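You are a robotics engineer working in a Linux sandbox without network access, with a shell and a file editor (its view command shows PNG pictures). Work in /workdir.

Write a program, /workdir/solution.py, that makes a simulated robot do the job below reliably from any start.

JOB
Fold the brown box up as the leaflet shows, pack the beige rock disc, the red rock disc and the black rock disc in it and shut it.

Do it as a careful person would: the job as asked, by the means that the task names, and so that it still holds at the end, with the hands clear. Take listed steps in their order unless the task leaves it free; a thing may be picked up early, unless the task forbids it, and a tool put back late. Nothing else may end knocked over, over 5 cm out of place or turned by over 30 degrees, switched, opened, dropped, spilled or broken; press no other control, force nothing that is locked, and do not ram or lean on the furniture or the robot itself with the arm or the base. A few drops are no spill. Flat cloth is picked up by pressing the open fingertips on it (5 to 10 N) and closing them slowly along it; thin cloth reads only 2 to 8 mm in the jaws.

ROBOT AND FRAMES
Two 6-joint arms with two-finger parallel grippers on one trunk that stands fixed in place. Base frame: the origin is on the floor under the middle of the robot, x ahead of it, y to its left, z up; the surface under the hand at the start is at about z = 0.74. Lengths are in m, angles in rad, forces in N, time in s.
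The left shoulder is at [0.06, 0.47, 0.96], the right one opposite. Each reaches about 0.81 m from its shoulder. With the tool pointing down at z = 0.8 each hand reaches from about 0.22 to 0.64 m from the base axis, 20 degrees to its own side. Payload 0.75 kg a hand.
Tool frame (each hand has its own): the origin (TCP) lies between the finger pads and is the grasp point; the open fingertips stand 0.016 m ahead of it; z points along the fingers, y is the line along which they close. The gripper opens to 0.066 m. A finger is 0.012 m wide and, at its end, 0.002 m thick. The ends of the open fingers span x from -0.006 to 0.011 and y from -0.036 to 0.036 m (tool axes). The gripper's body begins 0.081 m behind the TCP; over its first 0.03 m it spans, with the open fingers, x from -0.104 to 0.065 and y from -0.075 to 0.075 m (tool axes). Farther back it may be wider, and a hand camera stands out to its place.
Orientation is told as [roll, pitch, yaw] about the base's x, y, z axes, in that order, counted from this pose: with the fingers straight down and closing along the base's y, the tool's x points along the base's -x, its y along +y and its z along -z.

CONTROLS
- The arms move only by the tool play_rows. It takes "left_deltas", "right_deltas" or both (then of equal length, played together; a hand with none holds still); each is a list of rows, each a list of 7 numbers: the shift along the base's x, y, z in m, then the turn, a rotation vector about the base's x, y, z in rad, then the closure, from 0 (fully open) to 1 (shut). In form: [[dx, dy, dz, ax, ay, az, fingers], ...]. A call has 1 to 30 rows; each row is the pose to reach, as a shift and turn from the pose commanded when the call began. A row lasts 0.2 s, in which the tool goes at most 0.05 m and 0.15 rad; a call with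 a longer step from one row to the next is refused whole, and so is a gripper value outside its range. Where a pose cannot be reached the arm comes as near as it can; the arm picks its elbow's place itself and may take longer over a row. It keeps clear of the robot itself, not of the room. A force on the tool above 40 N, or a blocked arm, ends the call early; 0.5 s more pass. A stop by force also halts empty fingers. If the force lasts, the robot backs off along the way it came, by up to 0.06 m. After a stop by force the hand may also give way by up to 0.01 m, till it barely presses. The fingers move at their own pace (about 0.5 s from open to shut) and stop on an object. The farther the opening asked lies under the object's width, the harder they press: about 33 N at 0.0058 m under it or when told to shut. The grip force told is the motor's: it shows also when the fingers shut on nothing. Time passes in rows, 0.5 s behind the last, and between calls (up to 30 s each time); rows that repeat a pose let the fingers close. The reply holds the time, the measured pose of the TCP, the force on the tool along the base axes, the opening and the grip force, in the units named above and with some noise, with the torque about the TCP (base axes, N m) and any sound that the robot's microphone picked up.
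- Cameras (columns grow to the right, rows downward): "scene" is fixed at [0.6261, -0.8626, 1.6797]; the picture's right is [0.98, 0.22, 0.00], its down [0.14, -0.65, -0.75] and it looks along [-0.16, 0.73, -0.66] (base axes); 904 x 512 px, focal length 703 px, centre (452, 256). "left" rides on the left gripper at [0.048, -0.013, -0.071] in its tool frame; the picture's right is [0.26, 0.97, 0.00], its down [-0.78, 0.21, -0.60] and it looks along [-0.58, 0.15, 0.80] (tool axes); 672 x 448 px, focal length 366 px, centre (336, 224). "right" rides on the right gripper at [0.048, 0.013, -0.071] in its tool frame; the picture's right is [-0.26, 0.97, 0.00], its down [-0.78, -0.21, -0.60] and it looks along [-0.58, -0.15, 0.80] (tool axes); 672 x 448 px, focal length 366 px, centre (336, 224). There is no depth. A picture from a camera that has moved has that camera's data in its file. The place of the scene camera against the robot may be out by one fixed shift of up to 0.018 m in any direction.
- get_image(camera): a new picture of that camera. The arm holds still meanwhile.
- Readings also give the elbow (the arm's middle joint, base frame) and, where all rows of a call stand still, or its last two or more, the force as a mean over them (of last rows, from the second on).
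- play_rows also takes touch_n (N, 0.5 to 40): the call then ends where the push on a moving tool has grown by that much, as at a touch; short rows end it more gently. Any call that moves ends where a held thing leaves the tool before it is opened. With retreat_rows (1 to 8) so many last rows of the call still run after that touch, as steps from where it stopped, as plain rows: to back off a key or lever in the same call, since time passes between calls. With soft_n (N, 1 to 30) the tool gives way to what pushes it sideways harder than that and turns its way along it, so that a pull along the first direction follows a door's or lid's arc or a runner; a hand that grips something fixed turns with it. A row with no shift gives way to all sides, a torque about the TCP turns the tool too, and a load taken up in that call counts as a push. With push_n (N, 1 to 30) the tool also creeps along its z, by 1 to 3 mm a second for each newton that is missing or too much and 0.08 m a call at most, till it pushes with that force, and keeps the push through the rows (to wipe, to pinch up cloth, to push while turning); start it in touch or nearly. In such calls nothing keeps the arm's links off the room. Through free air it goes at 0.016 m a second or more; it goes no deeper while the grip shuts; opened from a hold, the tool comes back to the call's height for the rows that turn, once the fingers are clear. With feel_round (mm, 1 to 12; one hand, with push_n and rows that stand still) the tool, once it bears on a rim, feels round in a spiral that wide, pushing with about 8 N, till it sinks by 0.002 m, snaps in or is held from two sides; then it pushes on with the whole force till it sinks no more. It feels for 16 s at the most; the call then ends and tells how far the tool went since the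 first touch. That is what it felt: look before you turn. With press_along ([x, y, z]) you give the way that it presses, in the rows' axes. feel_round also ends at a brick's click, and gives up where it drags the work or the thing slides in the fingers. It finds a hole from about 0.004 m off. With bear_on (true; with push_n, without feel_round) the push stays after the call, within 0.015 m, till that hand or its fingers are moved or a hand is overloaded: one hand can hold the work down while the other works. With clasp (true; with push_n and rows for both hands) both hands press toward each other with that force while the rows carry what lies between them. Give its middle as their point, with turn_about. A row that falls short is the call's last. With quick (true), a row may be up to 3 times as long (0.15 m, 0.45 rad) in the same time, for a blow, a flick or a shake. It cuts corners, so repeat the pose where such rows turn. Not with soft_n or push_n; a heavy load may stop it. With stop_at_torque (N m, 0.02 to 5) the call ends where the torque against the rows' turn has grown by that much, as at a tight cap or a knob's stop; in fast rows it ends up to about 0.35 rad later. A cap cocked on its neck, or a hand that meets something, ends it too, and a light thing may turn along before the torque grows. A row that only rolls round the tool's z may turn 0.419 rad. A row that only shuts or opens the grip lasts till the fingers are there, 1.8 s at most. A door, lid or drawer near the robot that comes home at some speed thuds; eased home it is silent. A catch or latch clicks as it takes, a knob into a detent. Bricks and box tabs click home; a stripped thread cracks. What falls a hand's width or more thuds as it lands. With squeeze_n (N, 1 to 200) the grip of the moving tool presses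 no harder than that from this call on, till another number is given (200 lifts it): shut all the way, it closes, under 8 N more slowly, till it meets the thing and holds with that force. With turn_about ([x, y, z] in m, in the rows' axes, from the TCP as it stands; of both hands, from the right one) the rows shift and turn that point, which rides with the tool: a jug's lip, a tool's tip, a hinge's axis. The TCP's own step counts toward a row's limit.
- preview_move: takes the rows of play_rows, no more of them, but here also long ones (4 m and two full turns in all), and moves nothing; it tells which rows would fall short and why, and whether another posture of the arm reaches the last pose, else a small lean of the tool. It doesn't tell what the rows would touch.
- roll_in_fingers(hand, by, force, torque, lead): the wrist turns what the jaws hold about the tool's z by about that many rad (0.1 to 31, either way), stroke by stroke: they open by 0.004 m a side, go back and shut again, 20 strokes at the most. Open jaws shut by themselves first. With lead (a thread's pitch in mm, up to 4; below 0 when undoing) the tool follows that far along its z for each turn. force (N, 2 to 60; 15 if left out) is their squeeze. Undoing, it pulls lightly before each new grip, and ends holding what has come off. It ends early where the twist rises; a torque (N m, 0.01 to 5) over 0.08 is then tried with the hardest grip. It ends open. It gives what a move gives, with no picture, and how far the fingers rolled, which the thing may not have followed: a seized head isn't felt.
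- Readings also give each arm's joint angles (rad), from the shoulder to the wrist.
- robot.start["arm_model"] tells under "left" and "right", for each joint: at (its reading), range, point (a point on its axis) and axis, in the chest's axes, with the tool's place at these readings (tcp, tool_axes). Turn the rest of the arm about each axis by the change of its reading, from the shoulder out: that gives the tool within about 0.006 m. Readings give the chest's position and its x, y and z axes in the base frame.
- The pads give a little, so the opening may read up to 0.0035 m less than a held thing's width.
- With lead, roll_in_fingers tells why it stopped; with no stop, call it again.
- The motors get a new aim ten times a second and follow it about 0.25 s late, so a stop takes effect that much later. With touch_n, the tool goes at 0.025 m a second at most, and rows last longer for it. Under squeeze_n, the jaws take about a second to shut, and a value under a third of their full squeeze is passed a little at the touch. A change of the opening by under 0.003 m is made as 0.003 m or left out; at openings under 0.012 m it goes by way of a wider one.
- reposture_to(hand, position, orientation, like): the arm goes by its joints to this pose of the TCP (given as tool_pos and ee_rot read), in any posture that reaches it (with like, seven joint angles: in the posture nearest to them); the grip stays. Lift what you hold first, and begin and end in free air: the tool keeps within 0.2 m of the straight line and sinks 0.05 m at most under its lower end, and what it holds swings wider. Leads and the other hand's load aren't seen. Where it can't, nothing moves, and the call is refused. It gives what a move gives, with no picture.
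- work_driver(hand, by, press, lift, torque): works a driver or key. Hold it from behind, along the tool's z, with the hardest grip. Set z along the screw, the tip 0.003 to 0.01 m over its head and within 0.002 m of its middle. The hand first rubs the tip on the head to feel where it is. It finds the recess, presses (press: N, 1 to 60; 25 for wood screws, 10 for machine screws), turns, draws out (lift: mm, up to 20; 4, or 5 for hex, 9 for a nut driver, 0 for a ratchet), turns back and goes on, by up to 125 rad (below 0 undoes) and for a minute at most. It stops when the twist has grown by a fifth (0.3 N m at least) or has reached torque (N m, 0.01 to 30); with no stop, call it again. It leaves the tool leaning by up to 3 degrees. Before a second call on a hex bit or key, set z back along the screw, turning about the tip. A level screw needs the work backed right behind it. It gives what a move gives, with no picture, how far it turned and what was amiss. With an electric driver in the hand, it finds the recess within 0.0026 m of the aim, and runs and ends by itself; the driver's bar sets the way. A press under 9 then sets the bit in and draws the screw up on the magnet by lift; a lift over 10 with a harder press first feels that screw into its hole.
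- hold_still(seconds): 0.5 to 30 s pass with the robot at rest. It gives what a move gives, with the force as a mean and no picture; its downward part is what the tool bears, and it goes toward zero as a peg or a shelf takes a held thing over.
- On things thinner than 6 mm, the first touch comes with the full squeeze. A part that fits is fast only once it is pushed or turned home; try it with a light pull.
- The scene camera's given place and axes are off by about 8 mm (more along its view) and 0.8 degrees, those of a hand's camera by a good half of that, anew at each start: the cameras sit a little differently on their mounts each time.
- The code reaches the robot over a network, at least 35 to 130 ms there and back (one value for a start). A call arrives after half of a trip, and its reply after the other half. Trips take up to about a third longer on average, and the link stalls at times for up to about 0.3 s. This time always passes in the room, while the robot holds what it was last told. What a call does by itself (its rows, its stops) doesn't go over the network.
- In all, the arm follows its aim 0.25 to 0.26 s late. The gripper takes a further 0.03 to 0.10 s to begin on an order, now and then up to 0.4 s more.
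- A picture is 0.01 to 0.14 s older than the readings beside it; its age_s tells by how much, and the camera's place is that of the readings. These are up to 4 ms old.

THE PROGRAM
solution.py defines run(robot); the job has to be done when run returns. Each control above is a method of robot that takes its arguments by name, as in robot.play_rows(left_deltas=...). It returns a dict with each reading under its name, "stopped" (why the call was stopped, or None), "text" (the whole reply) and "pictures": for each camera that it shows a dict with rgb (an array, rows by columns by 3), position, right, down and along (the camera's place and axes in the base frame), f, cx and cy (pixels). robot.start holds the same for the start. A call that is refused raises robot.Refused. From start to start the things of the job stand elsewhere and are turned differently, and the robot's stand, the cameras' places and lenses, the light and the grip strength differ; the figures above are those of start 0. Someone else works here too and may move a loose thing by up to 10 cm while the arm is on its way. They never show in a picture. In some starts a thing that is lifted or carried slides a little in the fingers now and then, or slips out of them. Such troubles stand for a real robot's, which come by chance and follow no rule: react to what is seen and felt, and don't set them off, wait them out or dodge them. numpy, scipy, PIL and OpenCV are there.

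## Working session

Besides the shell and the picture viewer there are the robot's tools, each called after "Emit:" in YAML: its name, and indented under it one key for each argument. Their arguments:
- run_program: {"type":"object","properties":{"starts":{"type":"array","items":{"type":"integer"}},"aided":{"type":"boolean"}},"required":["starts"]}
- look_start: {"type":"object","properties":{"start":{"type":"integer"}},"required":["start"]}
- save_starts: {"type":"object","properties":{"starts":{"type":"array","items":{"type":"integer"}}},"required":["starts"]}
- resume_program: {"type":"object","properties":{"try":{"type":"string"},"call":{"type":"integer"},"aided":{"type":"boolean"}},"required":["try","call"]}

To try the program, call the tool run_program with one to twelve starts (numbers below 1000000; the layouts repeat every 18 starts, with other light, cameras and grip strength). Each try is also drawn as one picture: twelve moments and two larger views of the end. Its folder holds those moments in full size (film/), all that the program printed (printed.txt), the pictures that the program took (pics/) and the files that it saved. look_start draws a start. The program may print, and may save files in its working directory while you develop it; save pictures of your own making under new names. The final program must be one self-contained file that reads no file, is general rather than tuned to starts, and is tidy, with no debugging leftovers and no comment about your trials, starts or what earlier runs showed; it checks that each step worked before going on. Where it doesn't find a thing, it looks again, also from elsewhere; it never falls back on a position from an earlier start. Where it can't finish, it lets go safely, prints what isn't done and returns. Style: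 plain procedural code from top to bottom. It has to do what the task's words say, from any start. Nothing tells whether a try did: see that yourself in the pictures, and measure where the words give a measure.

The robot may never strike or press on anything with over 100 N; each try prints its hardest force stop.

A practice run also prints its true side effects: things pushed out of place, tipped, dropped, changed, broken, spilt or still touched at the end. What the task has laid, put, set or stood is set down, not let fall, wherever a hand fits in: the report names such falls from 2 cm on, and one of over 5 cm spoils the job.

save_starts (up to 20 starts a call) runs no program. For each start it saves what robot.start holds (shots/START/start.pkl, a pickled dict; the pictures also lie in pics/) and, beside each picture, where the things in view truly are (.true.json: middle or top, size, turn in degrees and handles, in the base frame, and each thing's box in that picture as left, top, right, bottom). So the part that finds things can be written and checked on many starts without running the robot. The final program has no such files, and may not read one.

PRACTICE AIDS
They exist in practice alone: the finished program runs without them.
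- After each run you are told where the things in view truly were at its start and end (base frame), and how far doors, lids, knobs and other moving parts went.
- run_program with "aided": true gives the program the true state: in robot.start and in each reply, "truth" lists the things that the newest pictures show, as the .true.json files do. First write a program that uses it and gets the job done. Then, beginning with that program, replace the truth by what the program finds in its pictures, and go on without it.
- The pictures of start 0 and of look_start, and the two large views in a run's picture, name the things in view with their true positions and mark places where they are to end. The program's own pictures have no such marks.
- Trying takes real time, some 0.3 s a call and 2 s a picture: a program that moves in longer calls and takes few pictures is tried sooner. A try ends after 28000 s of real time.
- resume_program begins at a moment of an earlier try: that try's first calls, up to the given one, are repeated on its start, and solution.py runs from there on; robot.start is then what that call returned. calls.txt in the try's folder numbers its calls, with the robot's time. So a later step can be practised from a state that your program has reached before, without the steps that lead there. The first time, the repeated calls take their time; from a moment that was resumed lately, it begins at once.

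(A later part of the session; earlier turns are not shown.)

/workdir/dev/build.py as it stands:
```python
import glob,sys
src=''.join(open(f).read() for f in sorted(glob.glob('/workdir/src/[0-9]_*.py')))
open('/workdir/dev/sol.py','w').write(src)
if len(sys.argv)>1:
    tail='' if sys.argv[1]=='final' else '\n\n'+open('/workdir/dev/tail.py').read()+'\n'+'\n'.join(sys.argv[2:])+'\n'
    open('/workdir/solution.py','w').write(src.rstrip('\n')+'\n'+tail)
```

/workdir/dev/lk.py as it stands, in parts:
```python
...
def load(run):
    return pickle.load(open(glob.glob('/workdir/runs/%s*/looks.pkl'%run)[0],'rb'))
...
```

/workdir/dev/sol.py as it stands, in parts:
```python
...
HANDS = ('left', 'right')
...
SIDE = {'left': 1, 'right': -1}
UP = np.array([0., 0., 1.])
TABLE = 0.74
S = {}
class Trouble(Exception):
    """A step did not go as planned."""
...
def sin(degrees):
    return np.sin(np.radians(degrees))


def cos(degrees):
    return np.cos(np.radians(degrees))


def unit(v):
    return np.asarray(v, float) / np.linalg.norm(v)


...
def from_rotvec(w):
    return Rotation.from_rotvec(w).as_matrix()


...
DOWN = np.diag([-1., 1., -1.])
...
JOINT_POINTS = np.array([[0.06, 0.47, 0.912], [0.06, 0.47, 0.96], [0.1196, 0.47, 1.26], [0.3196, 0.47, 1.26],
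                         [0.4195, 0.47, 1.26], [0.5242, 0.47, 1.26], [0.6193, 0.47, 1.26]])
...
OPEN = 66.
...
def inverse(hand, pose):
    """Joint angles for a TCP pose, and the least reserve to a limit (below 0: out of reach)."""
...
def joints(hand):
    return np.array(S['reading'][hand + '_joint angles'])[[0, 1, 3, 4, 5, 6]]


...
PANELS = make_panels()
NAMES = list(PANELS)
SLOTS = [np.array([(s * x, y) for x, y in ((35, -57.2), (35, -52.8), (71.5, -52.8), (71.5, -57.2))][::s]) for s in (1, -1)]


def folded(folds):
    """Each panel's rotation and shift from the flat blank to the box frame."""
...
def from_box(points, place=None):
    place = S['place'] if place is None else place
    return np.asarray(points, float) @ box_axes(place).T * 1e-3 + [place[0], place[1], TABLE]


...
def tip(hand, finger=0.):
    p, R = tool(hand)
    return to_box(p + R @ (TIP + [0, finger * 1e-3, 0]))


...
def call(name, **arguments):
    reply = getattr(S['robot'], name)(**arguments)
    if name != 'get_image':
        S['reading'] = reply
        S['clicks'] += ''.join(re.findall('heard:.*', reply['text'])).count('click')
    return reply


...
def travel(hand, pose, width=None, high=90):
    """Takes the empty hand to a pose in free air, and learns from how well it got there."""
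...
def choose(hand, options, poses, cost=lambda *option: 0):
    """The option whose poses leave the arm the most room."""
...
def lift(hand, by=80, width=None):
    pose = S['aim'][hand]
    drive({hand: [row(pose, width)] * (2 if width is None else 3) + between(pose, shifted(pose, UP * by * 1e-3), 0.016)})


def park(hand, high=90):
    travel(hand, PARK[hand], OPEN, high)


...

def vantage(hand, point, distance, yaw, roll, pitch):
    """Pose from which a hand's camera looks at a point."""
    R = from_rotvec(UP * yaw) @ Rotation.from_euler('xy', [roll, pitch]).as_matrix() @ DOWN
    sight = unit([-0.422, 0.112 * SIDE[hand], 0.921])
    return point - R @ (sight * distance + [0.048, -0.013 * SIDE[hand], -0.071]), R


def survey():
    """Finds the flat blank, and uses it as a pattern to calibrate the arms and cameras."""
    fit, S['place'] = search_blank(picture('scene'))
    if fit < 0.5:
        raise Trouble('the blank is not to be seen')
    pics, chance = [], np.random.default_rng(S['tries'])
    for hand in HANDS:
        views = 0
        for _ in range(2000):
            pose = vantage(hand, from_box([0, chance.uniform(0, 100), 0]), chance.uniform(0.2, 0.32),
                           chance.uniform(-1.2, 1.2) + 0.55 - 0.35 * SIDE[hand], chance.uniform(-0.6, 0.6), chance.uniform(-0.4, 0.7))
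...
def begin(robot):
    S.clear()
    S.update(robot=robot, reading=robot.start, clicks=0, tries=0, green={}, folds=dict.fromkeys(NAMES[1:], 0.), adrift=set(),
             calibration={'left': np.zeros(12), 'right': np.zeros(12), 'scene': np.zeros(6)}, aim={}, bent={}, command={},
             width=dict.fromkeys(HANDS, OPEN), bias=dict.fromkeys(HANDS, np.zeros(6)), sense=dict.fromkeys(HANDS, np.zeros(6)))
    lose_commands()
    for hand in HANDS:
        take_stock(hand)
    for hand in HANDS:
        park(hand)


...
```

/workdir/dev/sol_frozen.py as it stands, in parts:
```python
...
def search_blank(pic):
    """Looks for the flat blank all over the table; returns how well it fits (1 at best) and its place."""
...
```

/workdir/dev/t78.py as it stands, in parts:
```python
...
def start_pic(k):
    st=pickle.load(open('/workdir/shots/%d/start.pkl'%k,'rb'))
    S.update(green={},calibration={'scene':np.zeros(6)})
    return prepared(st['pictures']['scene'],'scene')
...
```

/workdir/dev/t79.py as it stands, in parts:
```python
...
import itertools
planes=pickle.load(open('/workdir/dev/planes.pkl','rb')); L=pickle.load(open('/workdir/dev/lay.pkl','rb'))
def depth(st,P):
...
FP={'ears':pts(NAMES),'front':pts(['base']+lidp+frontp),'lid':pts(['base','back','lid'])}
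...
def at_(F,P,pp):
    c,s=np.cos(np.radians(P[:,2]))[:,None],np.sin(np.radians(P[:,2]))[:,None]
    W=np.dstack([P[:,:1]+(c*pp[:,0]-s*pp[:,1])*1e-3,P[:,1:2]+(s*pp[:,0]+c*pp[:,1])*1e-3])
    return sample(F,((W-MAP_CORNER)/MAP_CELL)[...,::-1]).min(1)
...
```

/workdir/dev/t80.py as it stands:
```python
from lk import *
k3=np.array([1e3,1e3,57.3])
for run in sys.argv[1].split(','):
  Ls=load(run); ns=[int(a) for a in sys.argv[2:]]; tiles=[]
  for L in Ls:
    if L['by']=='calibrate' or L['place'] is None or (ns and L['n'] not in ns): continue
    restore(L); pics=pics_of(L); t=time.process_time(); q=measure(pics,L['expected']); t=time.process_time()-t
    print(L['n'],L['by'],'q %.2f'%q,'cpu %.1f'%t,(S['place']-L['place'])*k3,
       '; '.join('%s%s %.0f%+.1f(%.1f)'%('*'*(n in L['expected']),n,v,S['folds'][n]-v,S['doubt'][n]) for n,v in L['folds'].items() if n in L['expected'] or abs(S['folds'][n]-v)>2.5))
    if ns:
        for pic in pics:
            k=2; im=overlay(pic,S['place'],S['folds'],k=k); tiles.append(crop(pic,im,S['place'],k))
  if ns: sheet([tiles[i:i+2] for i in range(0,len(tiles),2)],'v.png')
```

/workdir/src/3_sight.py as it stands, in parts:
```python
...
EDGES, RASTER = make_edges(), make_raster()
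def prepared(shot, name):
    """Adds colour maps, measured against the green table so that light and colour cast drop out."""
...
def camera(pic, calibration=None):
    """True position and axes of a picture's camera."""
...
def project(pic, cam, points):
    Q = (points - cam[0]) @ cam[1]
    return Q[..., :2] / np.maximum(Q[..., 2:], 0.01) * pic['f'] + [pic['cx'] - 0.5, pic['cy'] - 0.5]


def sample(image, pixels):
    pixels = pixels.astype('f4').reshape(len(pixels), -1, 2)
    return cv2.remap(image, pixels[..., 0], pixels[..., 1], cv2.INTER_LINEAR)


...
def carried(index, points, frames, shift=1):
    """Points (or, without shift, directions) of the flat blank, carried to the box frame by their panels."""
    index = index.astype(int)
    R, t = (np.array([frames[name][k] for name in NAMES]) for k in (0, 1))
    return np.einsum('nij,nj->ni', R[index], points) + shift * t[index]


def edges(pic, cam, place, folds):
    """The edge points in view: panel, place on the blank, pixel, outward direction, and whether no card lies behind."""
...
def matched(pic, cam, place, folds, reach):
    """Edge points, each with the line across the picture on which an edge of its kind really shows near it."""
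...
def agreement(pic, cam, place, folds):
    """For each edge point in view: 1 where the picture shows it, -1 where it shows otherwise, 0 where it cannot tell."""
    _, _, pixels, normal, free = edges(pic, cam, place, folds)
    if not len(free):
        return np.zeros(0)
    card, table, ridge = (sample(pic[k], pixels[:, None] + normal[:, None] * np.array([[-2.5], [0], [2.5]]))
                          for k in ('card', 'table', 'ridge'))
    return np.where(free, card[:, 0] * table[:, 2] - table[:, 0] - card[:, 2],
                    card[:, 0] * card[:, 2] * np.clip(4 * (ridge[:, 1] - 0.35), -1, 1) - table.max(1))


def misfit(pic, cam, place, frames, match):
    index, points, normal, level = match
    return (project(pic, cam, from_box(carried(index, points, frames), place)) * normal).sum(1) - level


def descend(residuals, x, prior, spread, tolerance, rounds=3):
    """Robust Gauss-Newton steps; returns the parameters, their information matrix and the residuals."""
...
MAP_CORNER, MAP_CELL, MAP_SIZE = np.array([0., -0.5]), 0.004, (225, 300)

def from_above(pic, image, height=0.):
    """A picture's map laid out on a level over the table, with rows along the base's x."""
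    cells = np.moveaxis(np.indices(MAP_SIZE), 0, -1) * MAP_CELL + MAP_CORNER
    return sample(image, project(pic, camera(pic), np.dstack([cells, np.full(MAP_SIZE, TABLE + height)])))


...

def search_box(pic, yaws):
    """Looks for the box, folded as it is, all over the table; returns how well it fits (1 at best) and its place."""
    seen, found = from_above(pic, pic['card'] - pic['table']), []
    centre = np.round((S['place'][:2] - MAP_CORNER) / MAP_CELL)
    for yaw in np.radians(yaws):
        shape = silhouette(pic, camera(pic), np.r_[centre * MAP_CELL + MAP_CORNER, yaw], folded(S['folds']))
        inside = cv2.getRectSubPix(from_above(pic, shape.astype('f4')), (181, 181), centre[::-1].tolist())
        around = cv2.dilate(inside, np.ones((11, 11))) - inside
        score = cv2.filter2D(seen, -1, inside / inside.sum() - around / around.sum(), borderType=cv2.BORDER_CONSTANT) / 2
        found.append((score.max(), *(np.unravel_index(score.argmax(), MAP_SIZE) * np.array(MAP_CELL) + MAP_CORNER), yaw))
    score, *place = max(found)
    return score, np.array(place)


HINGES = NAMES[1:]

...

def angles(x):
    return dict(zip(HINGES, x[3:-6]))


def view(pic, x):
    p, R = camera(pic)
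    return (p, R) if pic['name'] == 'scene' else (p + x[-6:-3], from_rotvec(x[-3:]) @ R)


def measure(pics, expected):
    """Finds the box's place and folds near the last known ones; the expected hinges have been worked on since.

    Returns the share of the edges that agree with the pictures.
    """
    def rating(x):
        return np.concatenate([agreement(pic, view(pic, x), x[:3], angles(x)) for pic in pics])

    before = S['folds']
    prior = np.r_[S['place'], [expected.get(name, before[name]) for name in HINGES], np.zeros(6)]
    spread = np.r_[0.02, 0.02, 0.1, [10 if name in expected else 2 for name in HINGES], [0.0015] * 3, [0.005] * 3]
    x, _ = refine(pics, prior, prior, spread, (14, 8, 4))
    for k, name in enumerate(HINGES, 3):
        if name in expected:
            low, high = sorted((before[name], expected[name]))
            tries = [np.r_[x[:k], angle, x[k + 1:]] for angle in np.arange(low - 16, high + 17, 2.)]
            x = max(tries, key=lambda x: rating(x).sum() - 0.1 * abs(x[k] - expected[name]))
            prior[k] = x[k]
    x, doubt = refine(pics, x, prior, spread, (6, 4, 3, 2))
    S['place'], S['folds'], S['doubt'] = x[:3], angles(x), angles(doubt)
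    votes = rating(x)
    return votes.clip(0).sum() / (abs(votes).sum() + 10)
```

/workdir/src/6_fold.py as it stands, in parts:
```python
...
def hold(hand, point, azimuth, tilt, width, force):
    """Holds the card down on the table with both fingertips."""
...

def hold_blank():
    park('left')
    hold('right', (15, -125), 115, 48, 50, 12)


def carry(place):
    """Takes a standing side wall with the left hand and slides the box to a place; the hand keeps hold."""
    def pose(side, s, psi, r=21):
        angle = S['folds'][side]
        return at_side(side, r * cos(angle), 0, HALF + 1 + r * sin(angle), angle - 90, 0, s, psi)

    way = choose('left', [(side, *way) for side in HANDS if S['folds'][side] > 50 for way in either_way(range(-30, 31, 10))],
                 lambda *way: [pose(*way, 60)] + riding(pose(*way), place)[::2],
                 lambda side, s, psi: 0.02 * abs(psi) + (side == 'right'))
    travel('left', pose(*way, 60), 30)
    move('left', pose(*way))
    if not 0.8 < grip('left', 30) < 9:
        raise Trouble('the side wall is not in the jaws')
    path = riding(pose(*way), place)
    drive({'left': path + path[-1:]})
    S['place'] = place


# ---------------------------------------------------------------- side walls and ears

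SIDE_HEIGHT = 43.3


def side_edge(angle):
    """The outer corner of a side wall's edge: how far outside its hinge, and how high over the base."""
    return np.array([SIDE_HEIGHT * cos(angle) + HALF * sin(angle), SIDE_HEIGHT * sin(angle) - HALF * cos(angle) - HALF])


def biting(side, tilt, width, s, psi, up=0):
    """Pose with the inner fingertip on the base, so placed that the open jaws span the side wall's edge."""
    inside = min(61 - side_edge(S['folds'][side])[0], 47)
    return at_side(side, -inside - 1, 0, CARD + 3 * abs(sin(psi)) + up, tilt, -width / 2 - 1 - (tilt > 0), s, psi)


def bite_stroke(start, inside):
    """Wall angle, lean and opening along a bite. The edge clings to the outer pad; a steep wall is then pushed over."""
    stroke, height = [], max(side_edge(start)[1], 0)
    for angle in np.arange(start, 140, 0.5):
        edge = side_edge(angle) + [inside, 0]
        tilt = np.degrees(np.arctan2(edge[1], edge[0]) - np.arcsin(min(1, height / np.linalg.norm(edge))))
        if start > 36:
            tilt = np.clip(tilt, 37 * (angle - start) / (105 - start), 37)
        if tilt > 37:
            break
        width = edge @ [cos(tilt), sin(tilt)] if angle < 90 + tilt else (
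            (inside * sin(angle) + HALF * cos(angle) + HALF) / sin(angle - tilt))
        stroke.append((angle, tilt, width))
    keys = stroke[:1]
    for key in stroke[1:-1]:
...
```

View /workdir/v.png

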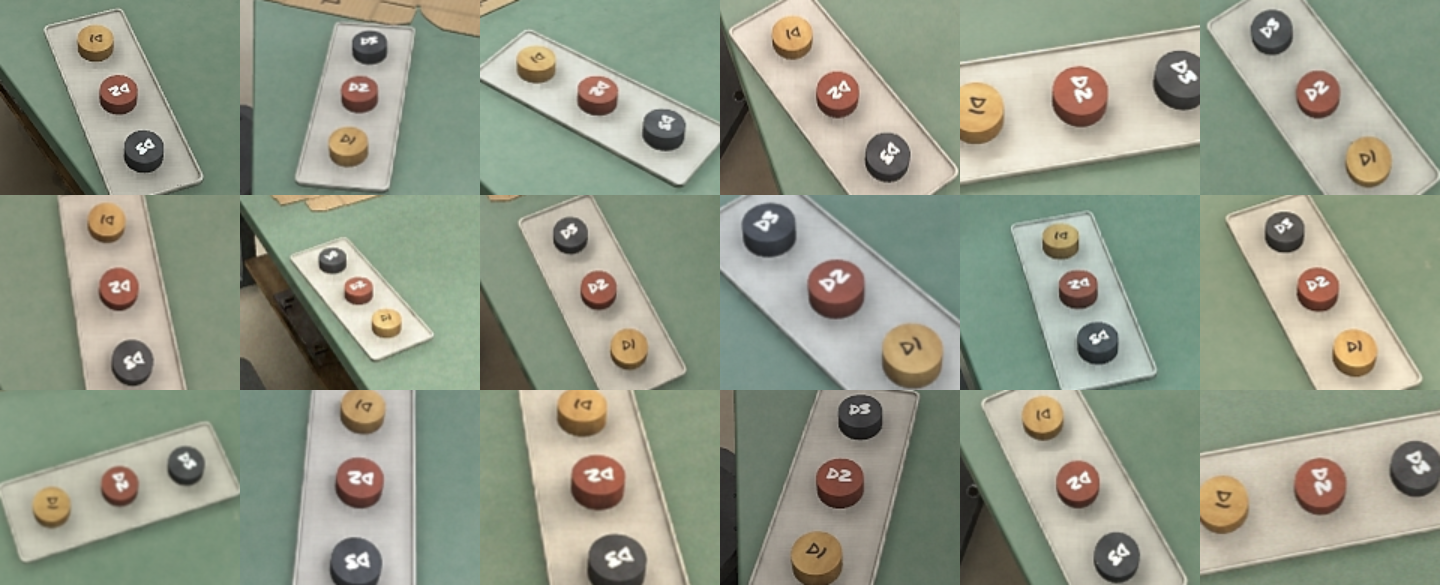

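```bash
cd /workdir && python3 - <<'E'
p='/workdir/src/3_sight.py'; s=open(p).read()
a=s.index('def from_above('); b=s.index('def search_box(')
s=s[:a]+'''def from_above(pic, image, height=0., fineness=1):
    """A picture's map laid out on a level over the table, with rows along the base's x."""
    cells = np.moveaxis(np.indices(np.multiply(MAP_SIZE, fineness)), 0, -1) * MAP_CELL / fineness + MAP_CORNER
    return sample(image.astype('f4'), project(pic, camera(pic), np.dstack([cells, np.full(cells.shape[:2], TABLE + height)])))


def footprint(names, place):
    """The cells of the map that some panels of the flat blank cover."""
    mask = np.zeros(MAP_SIZE, np.uint8)
    for name in names:
        ring = PANELS[name][3]
        cells = (from_box(np.c_[ring, np.zeros(len(ring))], place)[:, :2] - MAP_CORNER) / MAP_CELL
        cv2.fillPoly(mask, [np.round(cells[:, ::-1] * 8).astype('i4')], 1, shift=3)
    return mask > 0


'''+s[b:]
s=s.replace("from_above(pic, shape.astype('f4'))","from_above(pic, shape)")
a=s.index("HINGES = NAMES[1:]")
s=s[:a].rstrip('\n')+'\n\n\n'
open(p,'w').write(s)
open('/workdir/src/4_look.py','w').write('''def angles(x):
    return dict(zip(HINGES, x[3:-6]))


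def view(pic, x):
    p, R = camera(pic)
    return (p, R) if pic['name'] == 'scene' else (p + x[-6:-3], from_rotvec(x[-3:]) @ R)


def refine(pics, x, prior, spread, reaches):
    """Fits the box to pictures. x holds its place, its hinges' angles and a small shift and turn of the hand's camera."""
    def residuals(x):
        frames = folded(angles(x))
        return np.concatenate([misfit(pic, view(pic, x), x[:3], frames, match) for pic, match in zip(pics, matches)]) / 2

    for reach in reaches:
        matches = [matched(pic, view(pic, x), x[:3], angles(x), reach) for pic in pics]
        x, information, _ = descend(residuals, x, prior, spread, 0.15 * reach + 0.1, 2)
    return x, np.sqrt(np.diag(np.linalg.inv(information + np.diag(spread ** -2.))))


def measure(pics, place, expected):
    """Finds the box near a place; the expected hinges have been worked on since it was last seen.

    Returns the share of its edges that agree with the pictures, its place, its folds and their doubts.
    """
    def votes(x):
        return np.hstack([agreement(pic, view(pic, x), x[:3], angles(x)) for pic in pics])

    def scan(x, k, low, high):
        return max((np.r_[x[:k], angle, x[k + 1:]] for angle in np.arange(low, high, 2.)),
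                   key=lambda x: votes(x)[1].sum() - 0.15 * abs(x[k] - prior[k]))

    prior = np.r_[place, [expected.get(name, S['folds'][name]) for name in HINGES], np.zeros(6)]
    spread = np.r_[0.02, 0.02, 0.1, [10 if name in expected else 2 for name in HINGES], [0.0015] * 3, [0.005] * 3]
    x, _ = refine(pics, prior, prior, spread, (14, 8, 4))
    for k, name in enumerate(HINGES, 3):
        if name in expected:
            x = scan(x, k, min(S['folds'][name], prior[k]) - 16, max(S['folds'][name], prior[k]) + 17)
            prior[k] = x[k]
    x, doubt = refine(pics, x, prior, spread, (6, 4, 2))
    for k, name in enumerate(HINGES, 3):
        panel, vote = votes(x)
        if vote[panel == NAMES.index(name)].sum() < -4:
            x = scan(x, k, -30, 110)
            prior[k], spread[k] = x[k], 10
            x, doubt = refine(pics, x, prior, spread, (4, 2))
    vote = votes(x)[1]
    return vote.clip(0).sum() / (abs(vote).sum() + 10), x[:3], angles(x), angles(doubt)


def picture(name):
    shot = call('get_image', camera=name)['pictures'][name]
    return prepared(dict(shot, joints=None if name == 'scene' else joints(name)), name)


def vantage(hand, point, distance, yaw, roll, pitch):
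    """Pose from which a hand's camera looks at a point."""
    R = from_rotvec(UP * yaw) @ Rotation.from_euler('xy', [roll, pitch]).as_matrix() @ DOWN
    sight = unit([-0.422, 0.112 * SIDE[hand], 0.921])
    return point - R @ (sight * distance + [0.048, -0.013 * SIDE[hand], -0.071]), R


def box_height():
    return carried(EDGES[:, 0], EDGES[:, 1:4], folded(S['folds']))[:, 2].max()


def overlook():
    """Takes the left hand's camera to where it sees the box from above."""
    high = box_height()

    def pose(yaw, pitch):
        return vantage('left', from_box([0, 0.7 * max(high - 50, 0), 0]), 0.22 + 0.0008 * high, yaw, 0, pitch)

    way = choose('left', [(yaw, pitch) for yaw in np.arange(-3, 3, 0.4) for pitch in (0.2, 0.43)], lambda *way: [pose(*way)],
                 lambda *way: 0.3 * abs(inverse('left', pose(*way))[0] - joints('left')).max())
    travel('left', pose(*way), OPEN, high + 40)


def look(expected={}, free=True):
    """Measures the box anew. If that leaves doubts, and the left hand is free, looks again from elsewhere."""
    for attempt in range(3 if free else 1):
        if attempt == 1:
            overlook()
        if attempt == 2:
            park('left')
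        pics = [picture('scene'), picture('left')]
        found = measure(pics, S['place'], expected)
        if found[0] < 0.9:
            place = search_box(pics[0], np.degrees(S['place'][2]) + np.arange(-48, 49, 3))[1]
            found = max(found, *(measure(pics, start, expected) for start in (found[1], place)), key=lambda found: found[0])
        fit, place, folds, doubt = found
        if fit > 0.85 and (attempt or all(doubt[name] < 2.5 for name in expected if name not in ('front', 'top', 'inner'))):
            break
    if fit < 0.7:
        raise Trouble('the box cannot be made out')
    S['place'], S['folds'] = place, folds


# ---------------------------------------------------------------- seeing the table and the discs

# Places (x, y, yaw in degrees) at which both arms reach all that a piece of work needs, and the panels that lie flat then.
WORK = {'ears': ([(0.382, 0.165, -30), (0.382, 0.2, -26), (0.374, 0.16, -20), (0.372, 0.195, -24)], NAMES),
        'front': ([(0.33, 0.068, -30), (0.316, 0.077, -26), (0.35, 0.07, -34), (0.302, 0.09, -24)], NAMES[:7] + NAMES[10::4]),
        'lid': ([(0.312, 0.105, -28), (0.335, 0.098, -24)], ['base', 'back', 'lid'])}


def hulls(mask, least):
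    """Fills out the patches of a map that are larger than so many cells."""
    filled = np.zeros(mask.shape, np.uint8)
    patches = cv2.morphologyEx(mask.astype(np.uint8), cv2.MORPH_OPEN, np.ones((3, 3)))
    for contour in cv2.findContours(patches, cv2.RETR_EXTERNAL, cv2.CHAIN_APPROX_SIMPLE)[0]:
        if cv2.contourArea(contour) > least:
            cv2.fillPoly(filled, [cv2.convexHull(contour)], 1)
    return filled


def depth(mask):
    """How far (mm) each cell lies inside a mask; below 0 outside."""
    inside, outside = (cv2.distanceTransform(m, cv2.DIST_L2, 5) for m in (mask, 1 - mask))
    return (inside - outside) * MAP_CELL * 1e3


def map_table(pic):
    """Brings the maps of the table's top and of the other things on it up to date."""
    table, card, bright = (from_above(pic, pic[k]) for k in ('table', 'card', 'bright'))
    S['top'] = S['top'] | hulls((table > 0.5) | footprint(['base'], S['place']), 3000)
    S['things'] = hulls((table < 0.5) & ((S['things'] > 0) | (depth(S['top']) > 10) & (card < 0.5) & (bright > 0.9)), 100)


def work_place(work):
    """The first place for a piece of work that lies well on the table and clear of other things."""
    map_table(picture('scene'))
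    support, clearance = depth(S['top']), -depth(S['things'])
    places = np.array(WORK[work][0]) * [1, 1, np.pi / 180]
    rating = [min(support[footprint(['base'], place)].min() + 15, clearance[footprint(WORK[work][1], place)].min(), 12)
              for place in places]
    return places[np.argmax(rating - np.arange(len(places)) * 0.5)]


def spot_disc(pic, colour):
    """The middle of the foot of a disc of that colour; None if the picture shows none."""
    red, warm, bright = pic['red'], pic['warm'], pic['bright']
    mask = {'beige': (red > 0.25) & (red < 0.55) & (warm - 0.4 * red > 0.07), 'red': (red > 0.45) & (warm < 0.15),
            'black': (red > 0.05) & (warm < -0.06) & (bright < 0.8)}[colour]
    levels = [cv2.morphologyEx(from_above(pic, mask, height, 2), cv2.MORPH_CLOSE, np.ones((7, 7))) for height in (0.004, 0.022)]
    radius = np.hypot(*(np.indices((31, 31)) - 15)) * 2
    inside, around = radius < 21, (radius > 21) & (radius < 29)
    score = cv2.filter2D(np.minimum(*levels), -1, inside / inside.sum() - around / around.sum())
    score *= cv2.resize(S['top'], None, fx=2, fy=2)
    if score.max() < 0.6:
        return None
    peak = np.argwhere(score > score.max() - 0.08)
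    peak = peak[abs(peak - np.unravel_index(score.argmax(), score.shape)).max(1) < 5]
    return np.r_[peak.mean(0) * MAP_CELL / 2 + MAP_CORNER, TABLE + 0.004]


''')
p='/workdir/src/3_sight.py'; s=open(p).read()
s=s.replace('''    """For each edge point in view: 1 where the picture shows it, -1 where it shows otherwise, 0 where it cannot tell."""
    _, _, pixels, normal, free = edges(pic, cam, place, folds)
    if not len(free):
        return np.zeros(0)
''','''    """Each edge point's panel, and its vote: 1 where the picture shows it, -1 where it shows otherwise, 0 if hidden."""
    index, _, pixels, normal, free = edges(pic, cam, place, folds)
    if not len(index):
        return np.zeros((2, 0))
''').replace('''    return np.where(free, card[:, 0] * table[:, 2] - table[:, 0] - card[:, 2],
                    card[:, 0] * card[:, 2] * np.clip(4 * (ridge[:, 1] - 0.35), -1, 1) - table.max(1))
''','''    return np.array([index, np.where(free, card[:, 0] * table[:, 2] - table[:, 0] - card[:, 2],
                                     card[:, 0] * card[:, 2] * np.clip(4 * (ridge[:, 1] - 0.35), -1, 1) - table.max(1))])
''')
open(p,'w').write(s)
p='/workdir/src/2_box.py'; s=open(p).read()
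s=s.replace("NAMES = list(PANELS)\n","NAMES = list(PANELS)\nHINGES = NAMES[1:]\n"); open(p,'w').write(s)
p='/workdir/src/7_pack.py'; s=open(p).read()
a=s.index('def vantage('); b=s.index('def survey(')
s=s[:a]+s[b:]
s=s.replace("fit, S['place'] = search_blank(picture('scene'))","fit, S['place'] = search_box(picture('scene'), range(-180, 180, 3))")
s=s.replace("folds=dict.fromkeys(NAMES[1:], 0.), adrift=set(),\n","folds=dict.fromkeys(HINGES, 0.), adrift=set(),\n             place=np.array([0.35, 0.1, 0]), top=np.zeros(MAP_SIZE, np.uint8), things=np.zeros(MAP_SIZE, np.uint8), packed={},\n")
open(p,'w').write(s)
E
python3 dev/build.py; python3 -c "
import sys; sys.path.insert(0,'dev'); import sol; print(sol.WORK['front'][1])"
sed -i "s/q=measure(pics,L\['expected'\])/q,S['place'],S['folds'],S['doubt']=measure(pics,S['place'],L['expected'])/" dev/t80.py; cd dev; python3 t80.py 080 | awk '{print}' | sed -n '3p;15p;26,38p'
cat > t82.py <<'E'
from t78 import *
import json,time
L=pickle.load(open('/workdir/dev/lay.pkl','rb'))
import sol
for k in range(18):
    pic=start_pic(k); S.update(place=np.array([0.35,0.1,0]),folds={},top=np.zeros(MAP_SIZE,'u1'),things=np.zeros(MAP_SIZE,'u1'))
    t=time.time(); fit,S['place']=search_box(pic,range(-180,180,3)); t=time.time()-t
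    sol.picture=lambda n:pic
    W={w:work_place(w) for w in WORK}; sup,cl=depth(S['top']),-depth(S['things'])
    D=[spot_disc(pic,c) for c in('beige','red','black')]; T=np.array(L[k]['discs'])
    print(k,'%.2f %.1fs'%(fit,t),(S['place']-L[k]['box'])*[1e3,1e3,57.3],[(int(np.argmin([np.abs(np.array(c)[:2]-p[:2]).sum() for c in WORK[w][0]])),int(sup[footprint(['base'],p)].min()),int(cl[footprint(WORK[w][1],p)].min())) for w,p in W.items()],
      *[None if d is None else (d-T[np.linalg.norm(T-d,axis=1).argmin()])[:2]*1e3 for d in D])
E
python3 t82.py
```

```text
['base', 'front', 'top', 'inner', 'back', 'lid', 'flap', 'right wing', 'left wing']
70 fold_sides q 0.96 cpu 0.4 [-1.6  2.6 -0.2] left 37-12.5(1.7)
196 tuck_ear q 0.96 cpu 0.5 [-1.2  1.6 -0.1] *right back ear 92+6.4(5.1)
305 fold_front q 0.95 cpu 1.9 [-1.4  1.8  0. ] *top 82+9.9(7.1); *front 89-6.7(1.3)
315 fold_front q 0.95 cpu 0.9 [-1.1  1.7  0.1] *top 85+10.3(7.1); *front 89-7.0(1.3)
317 fold_lid q 0.97 cpu 0.4 [-1.1  1.7  0.1] 
343 roll_wing q 0.93 cpu 1.5 [-1.5  1.4 -0. ] *left wing 66-0.3(0.7); *back 44-0.9(1.2); *lid 16+0.8(1.5)
351 tuck_wing q 0.97 cpu 0.7 [-1.   1.1 -0.1] *left wing 89-1.6(0.8)
355 fold_lid q 0.95 cpu 0.4 [-1.   2.  -0.2] 
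375 roll_wing q 0.95 cpu 1.2 [-0.6  2.1  0. ] *back 31+0.9(0.9); *right wing 60+0.1(0.9); flap -1+3.3(1.7); *lid 20-1.0(1.3)
383 tuck_wing q 0.96 cpu 0.7 [-0.8  2.1 -0. ] *right wing 76+0.2(1.0); lid 17+2.8(1.0)
393 tuck_wing q 0.81 cpu 0.6 [-0.8  1.9  0.1] *right wing 76-0.4(1.3)
401 tuck_wing q 0.88 cpu 0.6 [-1.   1.9 -0.2] *right wing 76+16.7(1.5)
408 tuck_wing q 0.79 cpu 1.3 [-0.5  1.9 -1.2] right 89+2.5(0.8); back 41+3.3(1.3); flap -1-9.3(9.1); *right wing 76+14.2(1.8); lid 15+2.5(1.7)
421 fold_lid q 0.97 cpu 0.4 [-0.9  2.1 -0.3] 
432 fold_lid q 0.97 cpu 0.4 [-1.1  2.1 -0.3] 
0 0.79 1.0s [-9.  9.  0.] [(1, 120, 28), (3, 25, 23), (0, 47, 33)] [-10.   8.] [-9.  9.] [-8.  7.]
1 0.78 1.0s [-32.  33.   0.] [(1, 154, 31), (0, 31, 25), (0, 42, 56)] [-27.2  24.4] [-29.   26.4] [-28.8  26.4]
2 0.86 1.0s [-14.   8.   0.] [(3, 124, -8), (1, 43, 17), (0, 56, 34)] [-9.8  5.2] [-8.8  5.3] [-6.  4.]
3 0.77 1.0s [-1. 37. -2.] [(0, 95, 23), (0, 17, 47), (0, 12, 102)] [-6.3 28.8] [-6.  27.6] [-6.7 24.3]
4 0.79 1.0s [ 6. 13.  0.] [(0, 119, 33), (0, 34, 95), (0, 34, 143)] [ 7.6 10. ] [ 7. 12.] [ 7. 13.]
5 0.90 1.0s [-11.  12.   0.] [(0, 132, 19), (0, 76, 43), (0, 63, 83)] [-6.6  8. ] [-9.   8.4] [-9.5  8. ]
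6 0.86 0.9s [-2.  8.  1.] [(1, 83, 25), (2, -5, 28), (1, -11, 63)] [-2.3  6.1] [-2.  7.] [-2.   5.4]
7 0.90 0.9s [-22.  25.  -1.] [(0, 148, 44), (0, 87, 68), (0, 80, 128)] [141.8 685.1] [-18.8  16.1] [-19.5  16.3]
8 0.86 0.9s [-21. -11.   0.] [(3, 124, 14), (3, 39, 5), (0, 60, 19)] [-15.8 -10.8] [-16.3 -10.2] [-17.4 -11. ]
9 0.70 1.0s [-14.  29.   0.] [(0, 131, 19), (0, 43, 31), (0, 43, 74)] [-9.  9.] [-11.  10.] [-13.5  11. ]
10 0.84 1.0s [ 8. 23. -1.] [(0, 112, 44), (0, 59, 51), (0, 44, 92)] [ 6.9 20.5] [ 7. 22.] [ 7. 20.]
11 0.94 0.9s [-12.   2.   1.] [(2, 128, 16), (0, 76, 102), (0, 63, 115)] [-10.    2.6] [-10.2   2.3] [-11.   2.]
12 0.68 1.0s [-26.  22.   1.] [(2, 104, -4), (0, 31, 66), (0, 30, 106)] [-26.4  13.8] [-26.4  14. ] [-24.8  13.4]
13 0.76 1.0s [-6. 20.  1.] [(0, 134, 100), (0, 31, 144), (0, 42, 178)] [ 1.5 10.7] [2.  7.6] [3.2 4.4]
14 0.81 1.0s [-17.  -7.  -1.] [(2, 116, 11), (0, 46, 23), (0, 43, 59)] [-13.6  -6. ] [-14.  -6.] [-12.4  -5.8]
15 0.83 1.0s [-21.  20.   2.] [(1, 150, 20), (3, 22, 20), (0, 47, 25)] [-16.    8.6] [-17.4  10.8] [-18.  11.]
16 0.80 1.0s [20. 31.  0.] [(0, 92, 32), (1, 28, 19), (0, 24, 59)] [16.4 24. ] [16.7 22.7] [18. 21.]
17 0.86 0.9s [ 5.  4. -1.] [(2, 108, 11), (0, 56, 100), (0, 43, 125)] [ 2.  -3.6] [ 3.4 -3. ] [ 6.7 -3.7]
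```

```bash
cd /workdir && python3 - <<'E'
p='/workdir/src/4_look.py'; s=open(p).read()
s=s.replace('''    score *= cv2.resize(S['top'], None, fx=2, fy=2)
''','''    cells = np.moveaxis(np.indices(score.shape), 0, -1) * MAP_CELL / 2 + MAP_CORNER
    score *= cv2.resize(S['top'], None, fx=2, fy=2) * (np.linalg.norm(cells - JOINT_POINTS[1, :2] * [1, -1], axis=2) < 0.8)
''')
s=s.replace('''    peak = np.argwhere(score > score.max() - 0.08)
    peak = peak[abs(peak - np.unravel_index(score.argmax(), score.shape)).max(1) < 5]
    return np.r_[peak.mean(0) * MAP_CELL / 2 + MAP_CORNER, TABLE + 0.004]
''','''    peak = (score > score.max() - 0.08) & (np.linalg.norm(cells - cells[score == score.max()][0], axis=2) < 0.01)
    return np.r_[cells[peak].mean(0), TABLE + 0.004]
''')
open(p,'w').write(s)
E
python3 dev/build.py; cd dev
cat > t82.py <<'E'
from t78 import *
import json,time,itertools
from t79 import depth as rdepth, at_, FP, base
from sol import depth
L=pickle.load(open('/workdir/dev/lay.pkl','rb'))
import sol
F={}
for k in range(18):
    pic=start_pic(k); S.update(place=np.array([0.35,0.1,0]),folds={},top=np.zeros(MAP_SIZE,'u1'),things=np.zeros(MAP_SIZE,'u1'))
    fit,S['place']=search_box(pic,range(-180,180,3))
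    S['calibration']['scene'][:2]=(L[k]['box']-S['place'])[:2]; S['place']=L[k]['box']
    sol.picture=lambda n:pic
    W={w:work_place(w) for w in WORK}; sup,cl=depth(S['top']),-depth(S['things']); F[k]=sup,cl
    D=[spot_disc(pic,c) for c in('beige','red','black')]; T=np.array(L[k]['discs'])
    print(k,[(int(np.argmin([np.abs(np.array(c)[:2]-p[:2]).sum() for c in WORK[w][0]])),int(sup[footprint(['base'],p)].min()),int(cl[footprint(WORK[w][1],p)].min())) for w,p in W.items()],
      max(np.linalg.norm(T-d,axis=1).min() for d in D).round(3),end=' ')
    for st,lo,hi in (('ears',(0.35,0.10,-42),(0.42,0.24,-17)),('front',(0.29,0.05,-48),(0.40,0.14,-22))):
        P=np.array(list(itertools.product(np.arange(lo[0],hi[0],0.005),np.arange(lo[1],hi[1],0.005),np.arange(lo[2],hi[2],2)))); d=rdepth(st,P); P,d=P[d>0],d[d>0]
        su,free=at_(sup,P,base),at_(cl,P,FP[st]); sc=np.min([d,su+25,free-3],0)+0.02*d+0.01*np.minimum(free,30); i=sc.argmax()
        print(st,P[i]*[1e3,1e3,1],'d %.0f s %.0f f %.0f'%(d[i],su[i],free[i]),end='  ')
    print()
pickle.dump(F,open('fields.pkl','wb'))
for w in WORK: print(w,rdepth(w,np.array(WORK[w][0])))
print(rdepth('lid',np.array(WORK['front'][0])))
E
python3 t82.py
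```

```text
0 [(1, 113, 34), (1, 31, 16), (0, 43, 46)] 0.009 ears [390. 205. -18.] d 35 s 123 f 36  front [310.  75. -24.] d 17 s 22 f 20  
1 [(0, 137, 52), (0, 33, 67), (0, 44, 101)] 0.013 ears [390. 180. -28.] d 35 s 148 f 38  front [330.  50. -26.] d 26 s 15 f 57  
2 [(1, 116, 5), (0, 44, 19), (0, 44, 49)] 0.013 ears [390. 225. -22.] d 33 s 127 f 33  front [320.  65. -26.] d 20 s 30 f 25  
3 [(2, 94, 12), (0, 26, 72), (0, 21, 116)] 0.016 ears [375. 150. -18.] d 19 s 91 f 23  front [330.  50. -26.] d 26 s 20 f 54  
4 [(0, 124, 19), (0, 46, 98), (0, 46, 137)] 0.01 ears [380. 155. -32.] d 24 s 122 f 32  front [330.  50. -26.] d 26 s 35 f 83  
5 [(0, 124, 16), (0, 66, 60), (0, 52, 98)] 0.011 ears [380. 155. -32.] d 24 s 121 f 29  front [330.  50. -26.] d 26 s 64 f 48  
6 [(0, 72, 12), (2, 4, 34), (1, -8, 67)] 0.009 ears [395. 235. -24.] d 36 s 113 f 39  front [355.  60. -34.] d 21 s -3 f 25  
7 [(0, 128, 44), (0, 72, 100), (0, 60, 162)] 0.015 ears [390. 185. -18.] d 35 s 139 f 38  front [330.  50. -26.] d 26 s 68 f 81  
8 [(1, 112, 4), (3, 16, 19), (0, 40, 28)] 0.011 ears [375. 215. -18.] d 19 s 108 f 24  front [300.  90. -24.] d 13 s 17 f 22  
9 [(2, 118, 11), (0, 43, 56), (0, 43, 103)] 0.022 ears [380. 150. -34.] d 22 s 127 f 24  front [330.  50. -26.] d 26 s 31 f 45  
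10 [(0, 124, 49), (0, 68, 52), (0, 54, 103)] 0.01 ears [390. 190. -18.] d 36 s 135 f 38  front [330.  50. -26.] d 26 s 63 f 42  
11 [(2, 116, 25), (0, 64, 110), (0, 51, 123)] 0.009 ears [375. 155. -18.] d 22 s 116 f 32  front [330.  50. -26.] d 26 s 62 f 123  
12 [(2, 91, 5), (0, 19, 98), (0, 17, 109)] 0.013 ears [370. 145. -18.] d 18 s 79 f 22  front [330.  50. -26.] d 26 s 8 f 83  
13 [(0, 128, 92), (0, 42, 162), (0, 52, 193)] 0.02 ears [405. 215. -20.] d 48 s 154 f 51  front [330.  50. -26.] d 26 s 23 f 154  
14 [(0, 112, 14), (0, 29, 35), (0, 26, 67)] 0.01 ears [375. 165. -18.] d 22 s 100 f 26  front [325.  50. -26.] d 23 s 14 f 30  
15 [(0, 132, 19), (0, 36, 17), (0, 44, 53)] 0.015 ears [390. 190. -22.] d 35 s 142 f 37  front [320.  65. -26.] d 20 s 21 f 23  
16 [(0, 116, 31), (1, 52, 16), (0, 48, 70)] 0.014 ears [385. 180. -18.] d 31 s 122 f 35  front [315.  80. -26.] d 15 s 49 f 20  
17 [(2, 113, 5), (0, 60, 96), (0, 47, 119)] 0.012 ears [375. 145. -34.] d 20 s 113 f 27  front [330.  50. -26.] d 26 s 59 f 79  
ears [27.  25.9 20.9 16.5]
front [16.4 16.7 18.1 12.3]
lid [26.4 20.4]
[  2.3  20.6 -16.1  18.4]
```

```bash
cd /workdir && python3 - <<'E'
import pickle,numpy as np
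P=pickle.load(open('/workdir/dev/planes.pkl','rb'))
for st in P:
    for op,a,b in P[st]: print(st,op,np.round(a*[1,1,2.6],2),round(b))
p='/workdir/src/4_look.py'; s=open(p).read()
a=s.index('# Places (x, y, yaw'); b=s.index('def hulls(')
s=s[:a]+'''# For each piece of work: the panels that lie flat then, and where the box has to be for both arms to reach all of it.
# That is where a x + b y + c yaw + d > 0 (mm, degrees) for each of its (a, b, c, d); the sum is about the mm to spare.
WORK = {'ears': (NAMES, [(0.12, -0.23, 2.5, 103), (-0.66, 0.74, -0.39, 148), (1, -0.05, 0.16, -342),
                         (-0.71, 0.53, 1.2, 256), (0, 0, -2.6, -26), (0, -1, 0, 250)]),
        'front': ([name for name in NAMES if name not in HANDS and 'ear' not in name],
                  [(0.53, -0.03, 2.2, -91), (-0.47, -0.59, -1.72, 166), (0, 1, 0, -38), (0, 0, -2.6, -42)]),
        'lid': (['base', 'back', 'lid'],
                [(-0.42, -0.85, -0.8, 234), (-0.54, 0.28, 2.08, 224), (0.78, 0.62, -0.18, -285), (0, 0, -2.6, -42)])}


'''+s[b:]
a=s.index('def work_place('); b=s.index('def spot_disc(')
s=s[:a]+'''def work_place(work):
    """A place for a piece of work that is in reach, on the table and clear of other things; the present one if it will do."""
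    def least(field, names):
        x, y = EDGES[np.isin(EDGES[:, 0], [NAMES.index(name) for name in names])][::2, 1:3].T
        c, s = cos(places[:, 2:]), sin(places[:, 2:])
        spots = np.dstack([places[:, :1] + c * x - s * y, places[:, 1:2] + s * x + c * y]) * 1e-3
        return sample(field, (spots - MAP_CORNER)[..., ::-1] / MAP_CELL).min(1)

    map_table(picture('scene'))
    (flat, bounds), scale = WORK[work], np.array([1e3, 1e3, 180 / np.pi])
    places = np.vstack([S['place'] * scale, np.mgrid[290:411:5, 45:236:5, -40:-17:2].reshape(3, -1).T])
    spare = np.min([(np.c_[places, np.ones(len(places))] @ np.transpose(bounds)).min(1),
                    least(depth(S['top']), ['base']) + 25, -least(depth(S['things']), flat) - 3], 0)
    way = np.linalg.norm((places - places[0]) * [1, 1, 2.6], axis=1)
    return S['place'] if spare[0] > 5 else places[np.argmax(np.minimum(spare, 24) - 0.02 * way)] / scale


'''+s[b:]
open(p,'w').write(s)

p='/workdir/src/6_fold.py'; s=open(p).read()
a=s.index('def hold_blank('); b=s.index('def carry(')
s=s[:a]+s[b:]
s=s.replace('''    S['place'] = place


# ---------------------------------------------------------------- side walls and ears
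''','''    S['place'] = place


def holding(hand):
    return tip(hand)[2] < 20


def settle(work):
    """Brings the box to where the arms can do a piece of work."""
    for _ in range(3):
        place = work_place(work)
        if place is S['place']:
            return
        if holding('right'):
            lift('right')
        if tip('right')[2] < 200:
            park('right')
        carry(place)
        lift('left', 70, 30)
        look()


def pin_blank():
    """Sees to it that the right hand holds the blank where the left can work on it."""
    if not holding('right') or spare('ears', S['place']) < 2:
        settle('ears')
    if not holding('right'):
        park('left')
        hold('right', (15, -125), 115, 48, 50, 12)


# ---------------------------------------------------------------- side walls and ears
''')
open(p,'w').write(s)
E
```

```text
ears hold [0.35 0.06 2.43] -39
ears hold [ 0.12 -0.23  2.51] 103
ears roll_ear [-0.66  0.74 -0.38] 147
ears roll_ear [ 1.   -0.05  0.16] -340
ears tuck_ear [-0.72  0.69 -0.13] 221
ears biteR [-0.71  0.53  1.2 ] 255
front front:raise_front [ 0.23 -0.05  2.53] 35
front front:raise_front [ 0.53 -0.01  2.21] -88
front front:roll_front [ 0.53 -0.03  2.21] -90
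front front:roll_front [-0.47 -0.59 -1.7 ] 167
front front:click_front [-0.47 -0.58 -1.73] 171
front front:fold_front [-0.48 -0.57 -1.72] 178
front tip:take_front [-0.48 -0.57 -1.72] 178
front tip:raise_lid [-0.48 -0.57 -1.72] 178
front tip:raise_lid [ 0.81  0.31 -1.28] -289
lid lid:hold [-0.42 -0.85 -0.81] 233
lid lid:take_wing [-0.54  0.28  2.07] 223
lid lid:roll_wing [-0.54  0.31  2.04] 226
lid lid:tuck_wing [-0.36  0.16  2.39] 216
lid lid:roll_flap [0.45 0.82 0.9 ] -230
lid lid:roll_flap [-0.4  -0.9  -0.42] 276
lid shut:shut [ 0.78  0.62 -0.17] -277
```

```bash
cd /workdir && sed -n 127,136p dev/ops.py; grep -l "drag" runs/*/printed.txt | tr '\n' ' '; grep -l "drag(" runs/0[0-4]*/solution.py | tr '\n' ' ' | cut -c1-300; python3 - <<'E'
import pickle,numpy as np
R=pickle.load(open('/workdir/dev/regions2.pkl','rb'))
v=np.array([o['biteL'] for a,o in R if a[0]=='ears']); print(np.percentile(v,[0,5,25,50,75]))
for a,o in R:
    if a[0]=='ears' and o['biteL']<0.4: print(np.round(a[1:],3),round(o['biteL'],2))
E
```

```text
def drag(pose,h='left',N=14):
    b0=S['box'].copy()
    def G(az,tilt,k,z=0):
        S['box']=b0+(pose-b0)*k; T=at([-0.111,0.172,TH+z],rodr(hdir(az),np.radians(tilt))@axes(-UP,hdir(az))); S['box']=b0; return T
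    o=best(h,[(az,t) for az in (90,270) for t in (-15,0,15)],lambda *o:[G(*o,k) for k in (0,.5,1)],lambda o:0.03*abs(o[1]))
    travel(h,G(*o,0,0.012),0); learn(h); trim(h); F=-UP*N; T=G(*o,0)
    rows=[Step(G(*o,k),0,F) for k in np.linspace(0,1,int(np.linalg.norm((pose-b0)*[1,1,0.2])/0.006)+2)]
    drive({h:[Step(t) for t in between(S['aim'][h],T,0.004)]+[Step(T,0,F*k) for k in (0.3,0.6,1)]+rows+rows[-1:]}); rep(h,'drag')
    drive({h:[Step(G(*o,1))]*2+[G(*o,1,z) for z in (0.01,0.03,0.06)]}); angles(); print('dragged',o,S['box']-pose)
def sweep(h,name,th0,goal=166,into=0.002):
runs/034_start17/printed.txt runs/035_start17/printed.txt runs/034_start17/solution.py runs/035_start17/solution.py 
[-4.25367507  0.74677728  1.13860117  2.15948094  2.67294567]
[  0.351   0.214 -17.356] 0.03
[  0.412   0.132 -38.637] -2.15
[  0.352   0.123 -18.148] 0.16
[  0.413   0.124 -37.955] -2.15
[  0.356   0.145 -16.956] 0.37
[  0.417   0.104 -40.215] -4.25
[  0.413   0.132 -41.121] -2.15
[  0.352   0.179 -18.866] 0.24
[  0.404   0.103 -35.619] -2.68
[  0.357   0.222 -16.073] 0.35
[  0.352   0.119 -19.515] 0.39
[  0.414   0.121 -34.975] -2.17
[  0.417   0.123 -39.614] -2.54
[  0.418   0.111 -38.174] -3.36
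[  0.419   0.134 -40.898] -2.15
[  0.351   0.119 -20.181] 0.36
```

```bash
cd /workdir && grep -B3 -A3 "dragged" runs/034_start17/printed.txt runs/035_start17/printed.txt | cut -c1-260
```

```text
runs/034_start17/printed.txt-{}
runs/034_start17/printed.txt-36 drag in [ 1.8 39.3  2.6] out [-19.3 101.1   2.3] w 65.3/0N t -0.3 F [ 4. -3. 10.] [-28.  -0.   0.  -8.  -2.   8.] 
runs/034_start17/printed.txt:dragged (90, 0) [-0.0232 -0.0046 -0.274 ]
runs/034_start17/printed.txt-TROUBLE no room (1,) -1.7
--
runs/035_start17/printed.txt-{}
runs/035_start17/printed.txt-36 drag in [-148.5  143.9    3.1] out [-171.5  205.8    3. ] w 66.0/0N t -0.1 F [6. 1. 6.] [-13.  -2.   7.  -3.  -3.  -5.] 
runs/035_start17/printed.txt:dragged (90, 0) [-0.0346 -0.0084 -0.1995]
runs/035_start17/printed.txt-40 drag in [-114.1  140.5    3.1] out [-125.7  205.3    3. ] w 65.9/0N t -0.1 F [6. 0. 5.] [-13.  -2.   7.  -3.  -3.  13.] 
runs/035_start17/printed.txt:dragged (90, 0) [-0.0148 -0.0044 -0.0768]
runs/035_start17/printed.txt-45 drag in [-113.2  139.2    2.8] out [-117.6  205.1    3.1] w 66.0/0N t 0.3 F [ 3. -2.  9.] [-13.   1.   0.  11.  -8. -12.] 
runs/035_start17/printed.txt:dragged (90, 0) [-0.0144 -0.0046 -0.079 ]
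runs/035_start17/printed.txt-54 hold s1 in [  38.5 -113.1    6.8] out [  -6.8 -134.3    6.9] w 50.0/0N t 0.1 F [-0. -2. 22.] [  2.  11.   3.  33.  11. -33.] 
runs/035_start17/printed.txt-{} [ 0.3536  0.1256 -0.6375]
runs/035_start17/printed.txt-SAVED held t 81.0 calls 55
```

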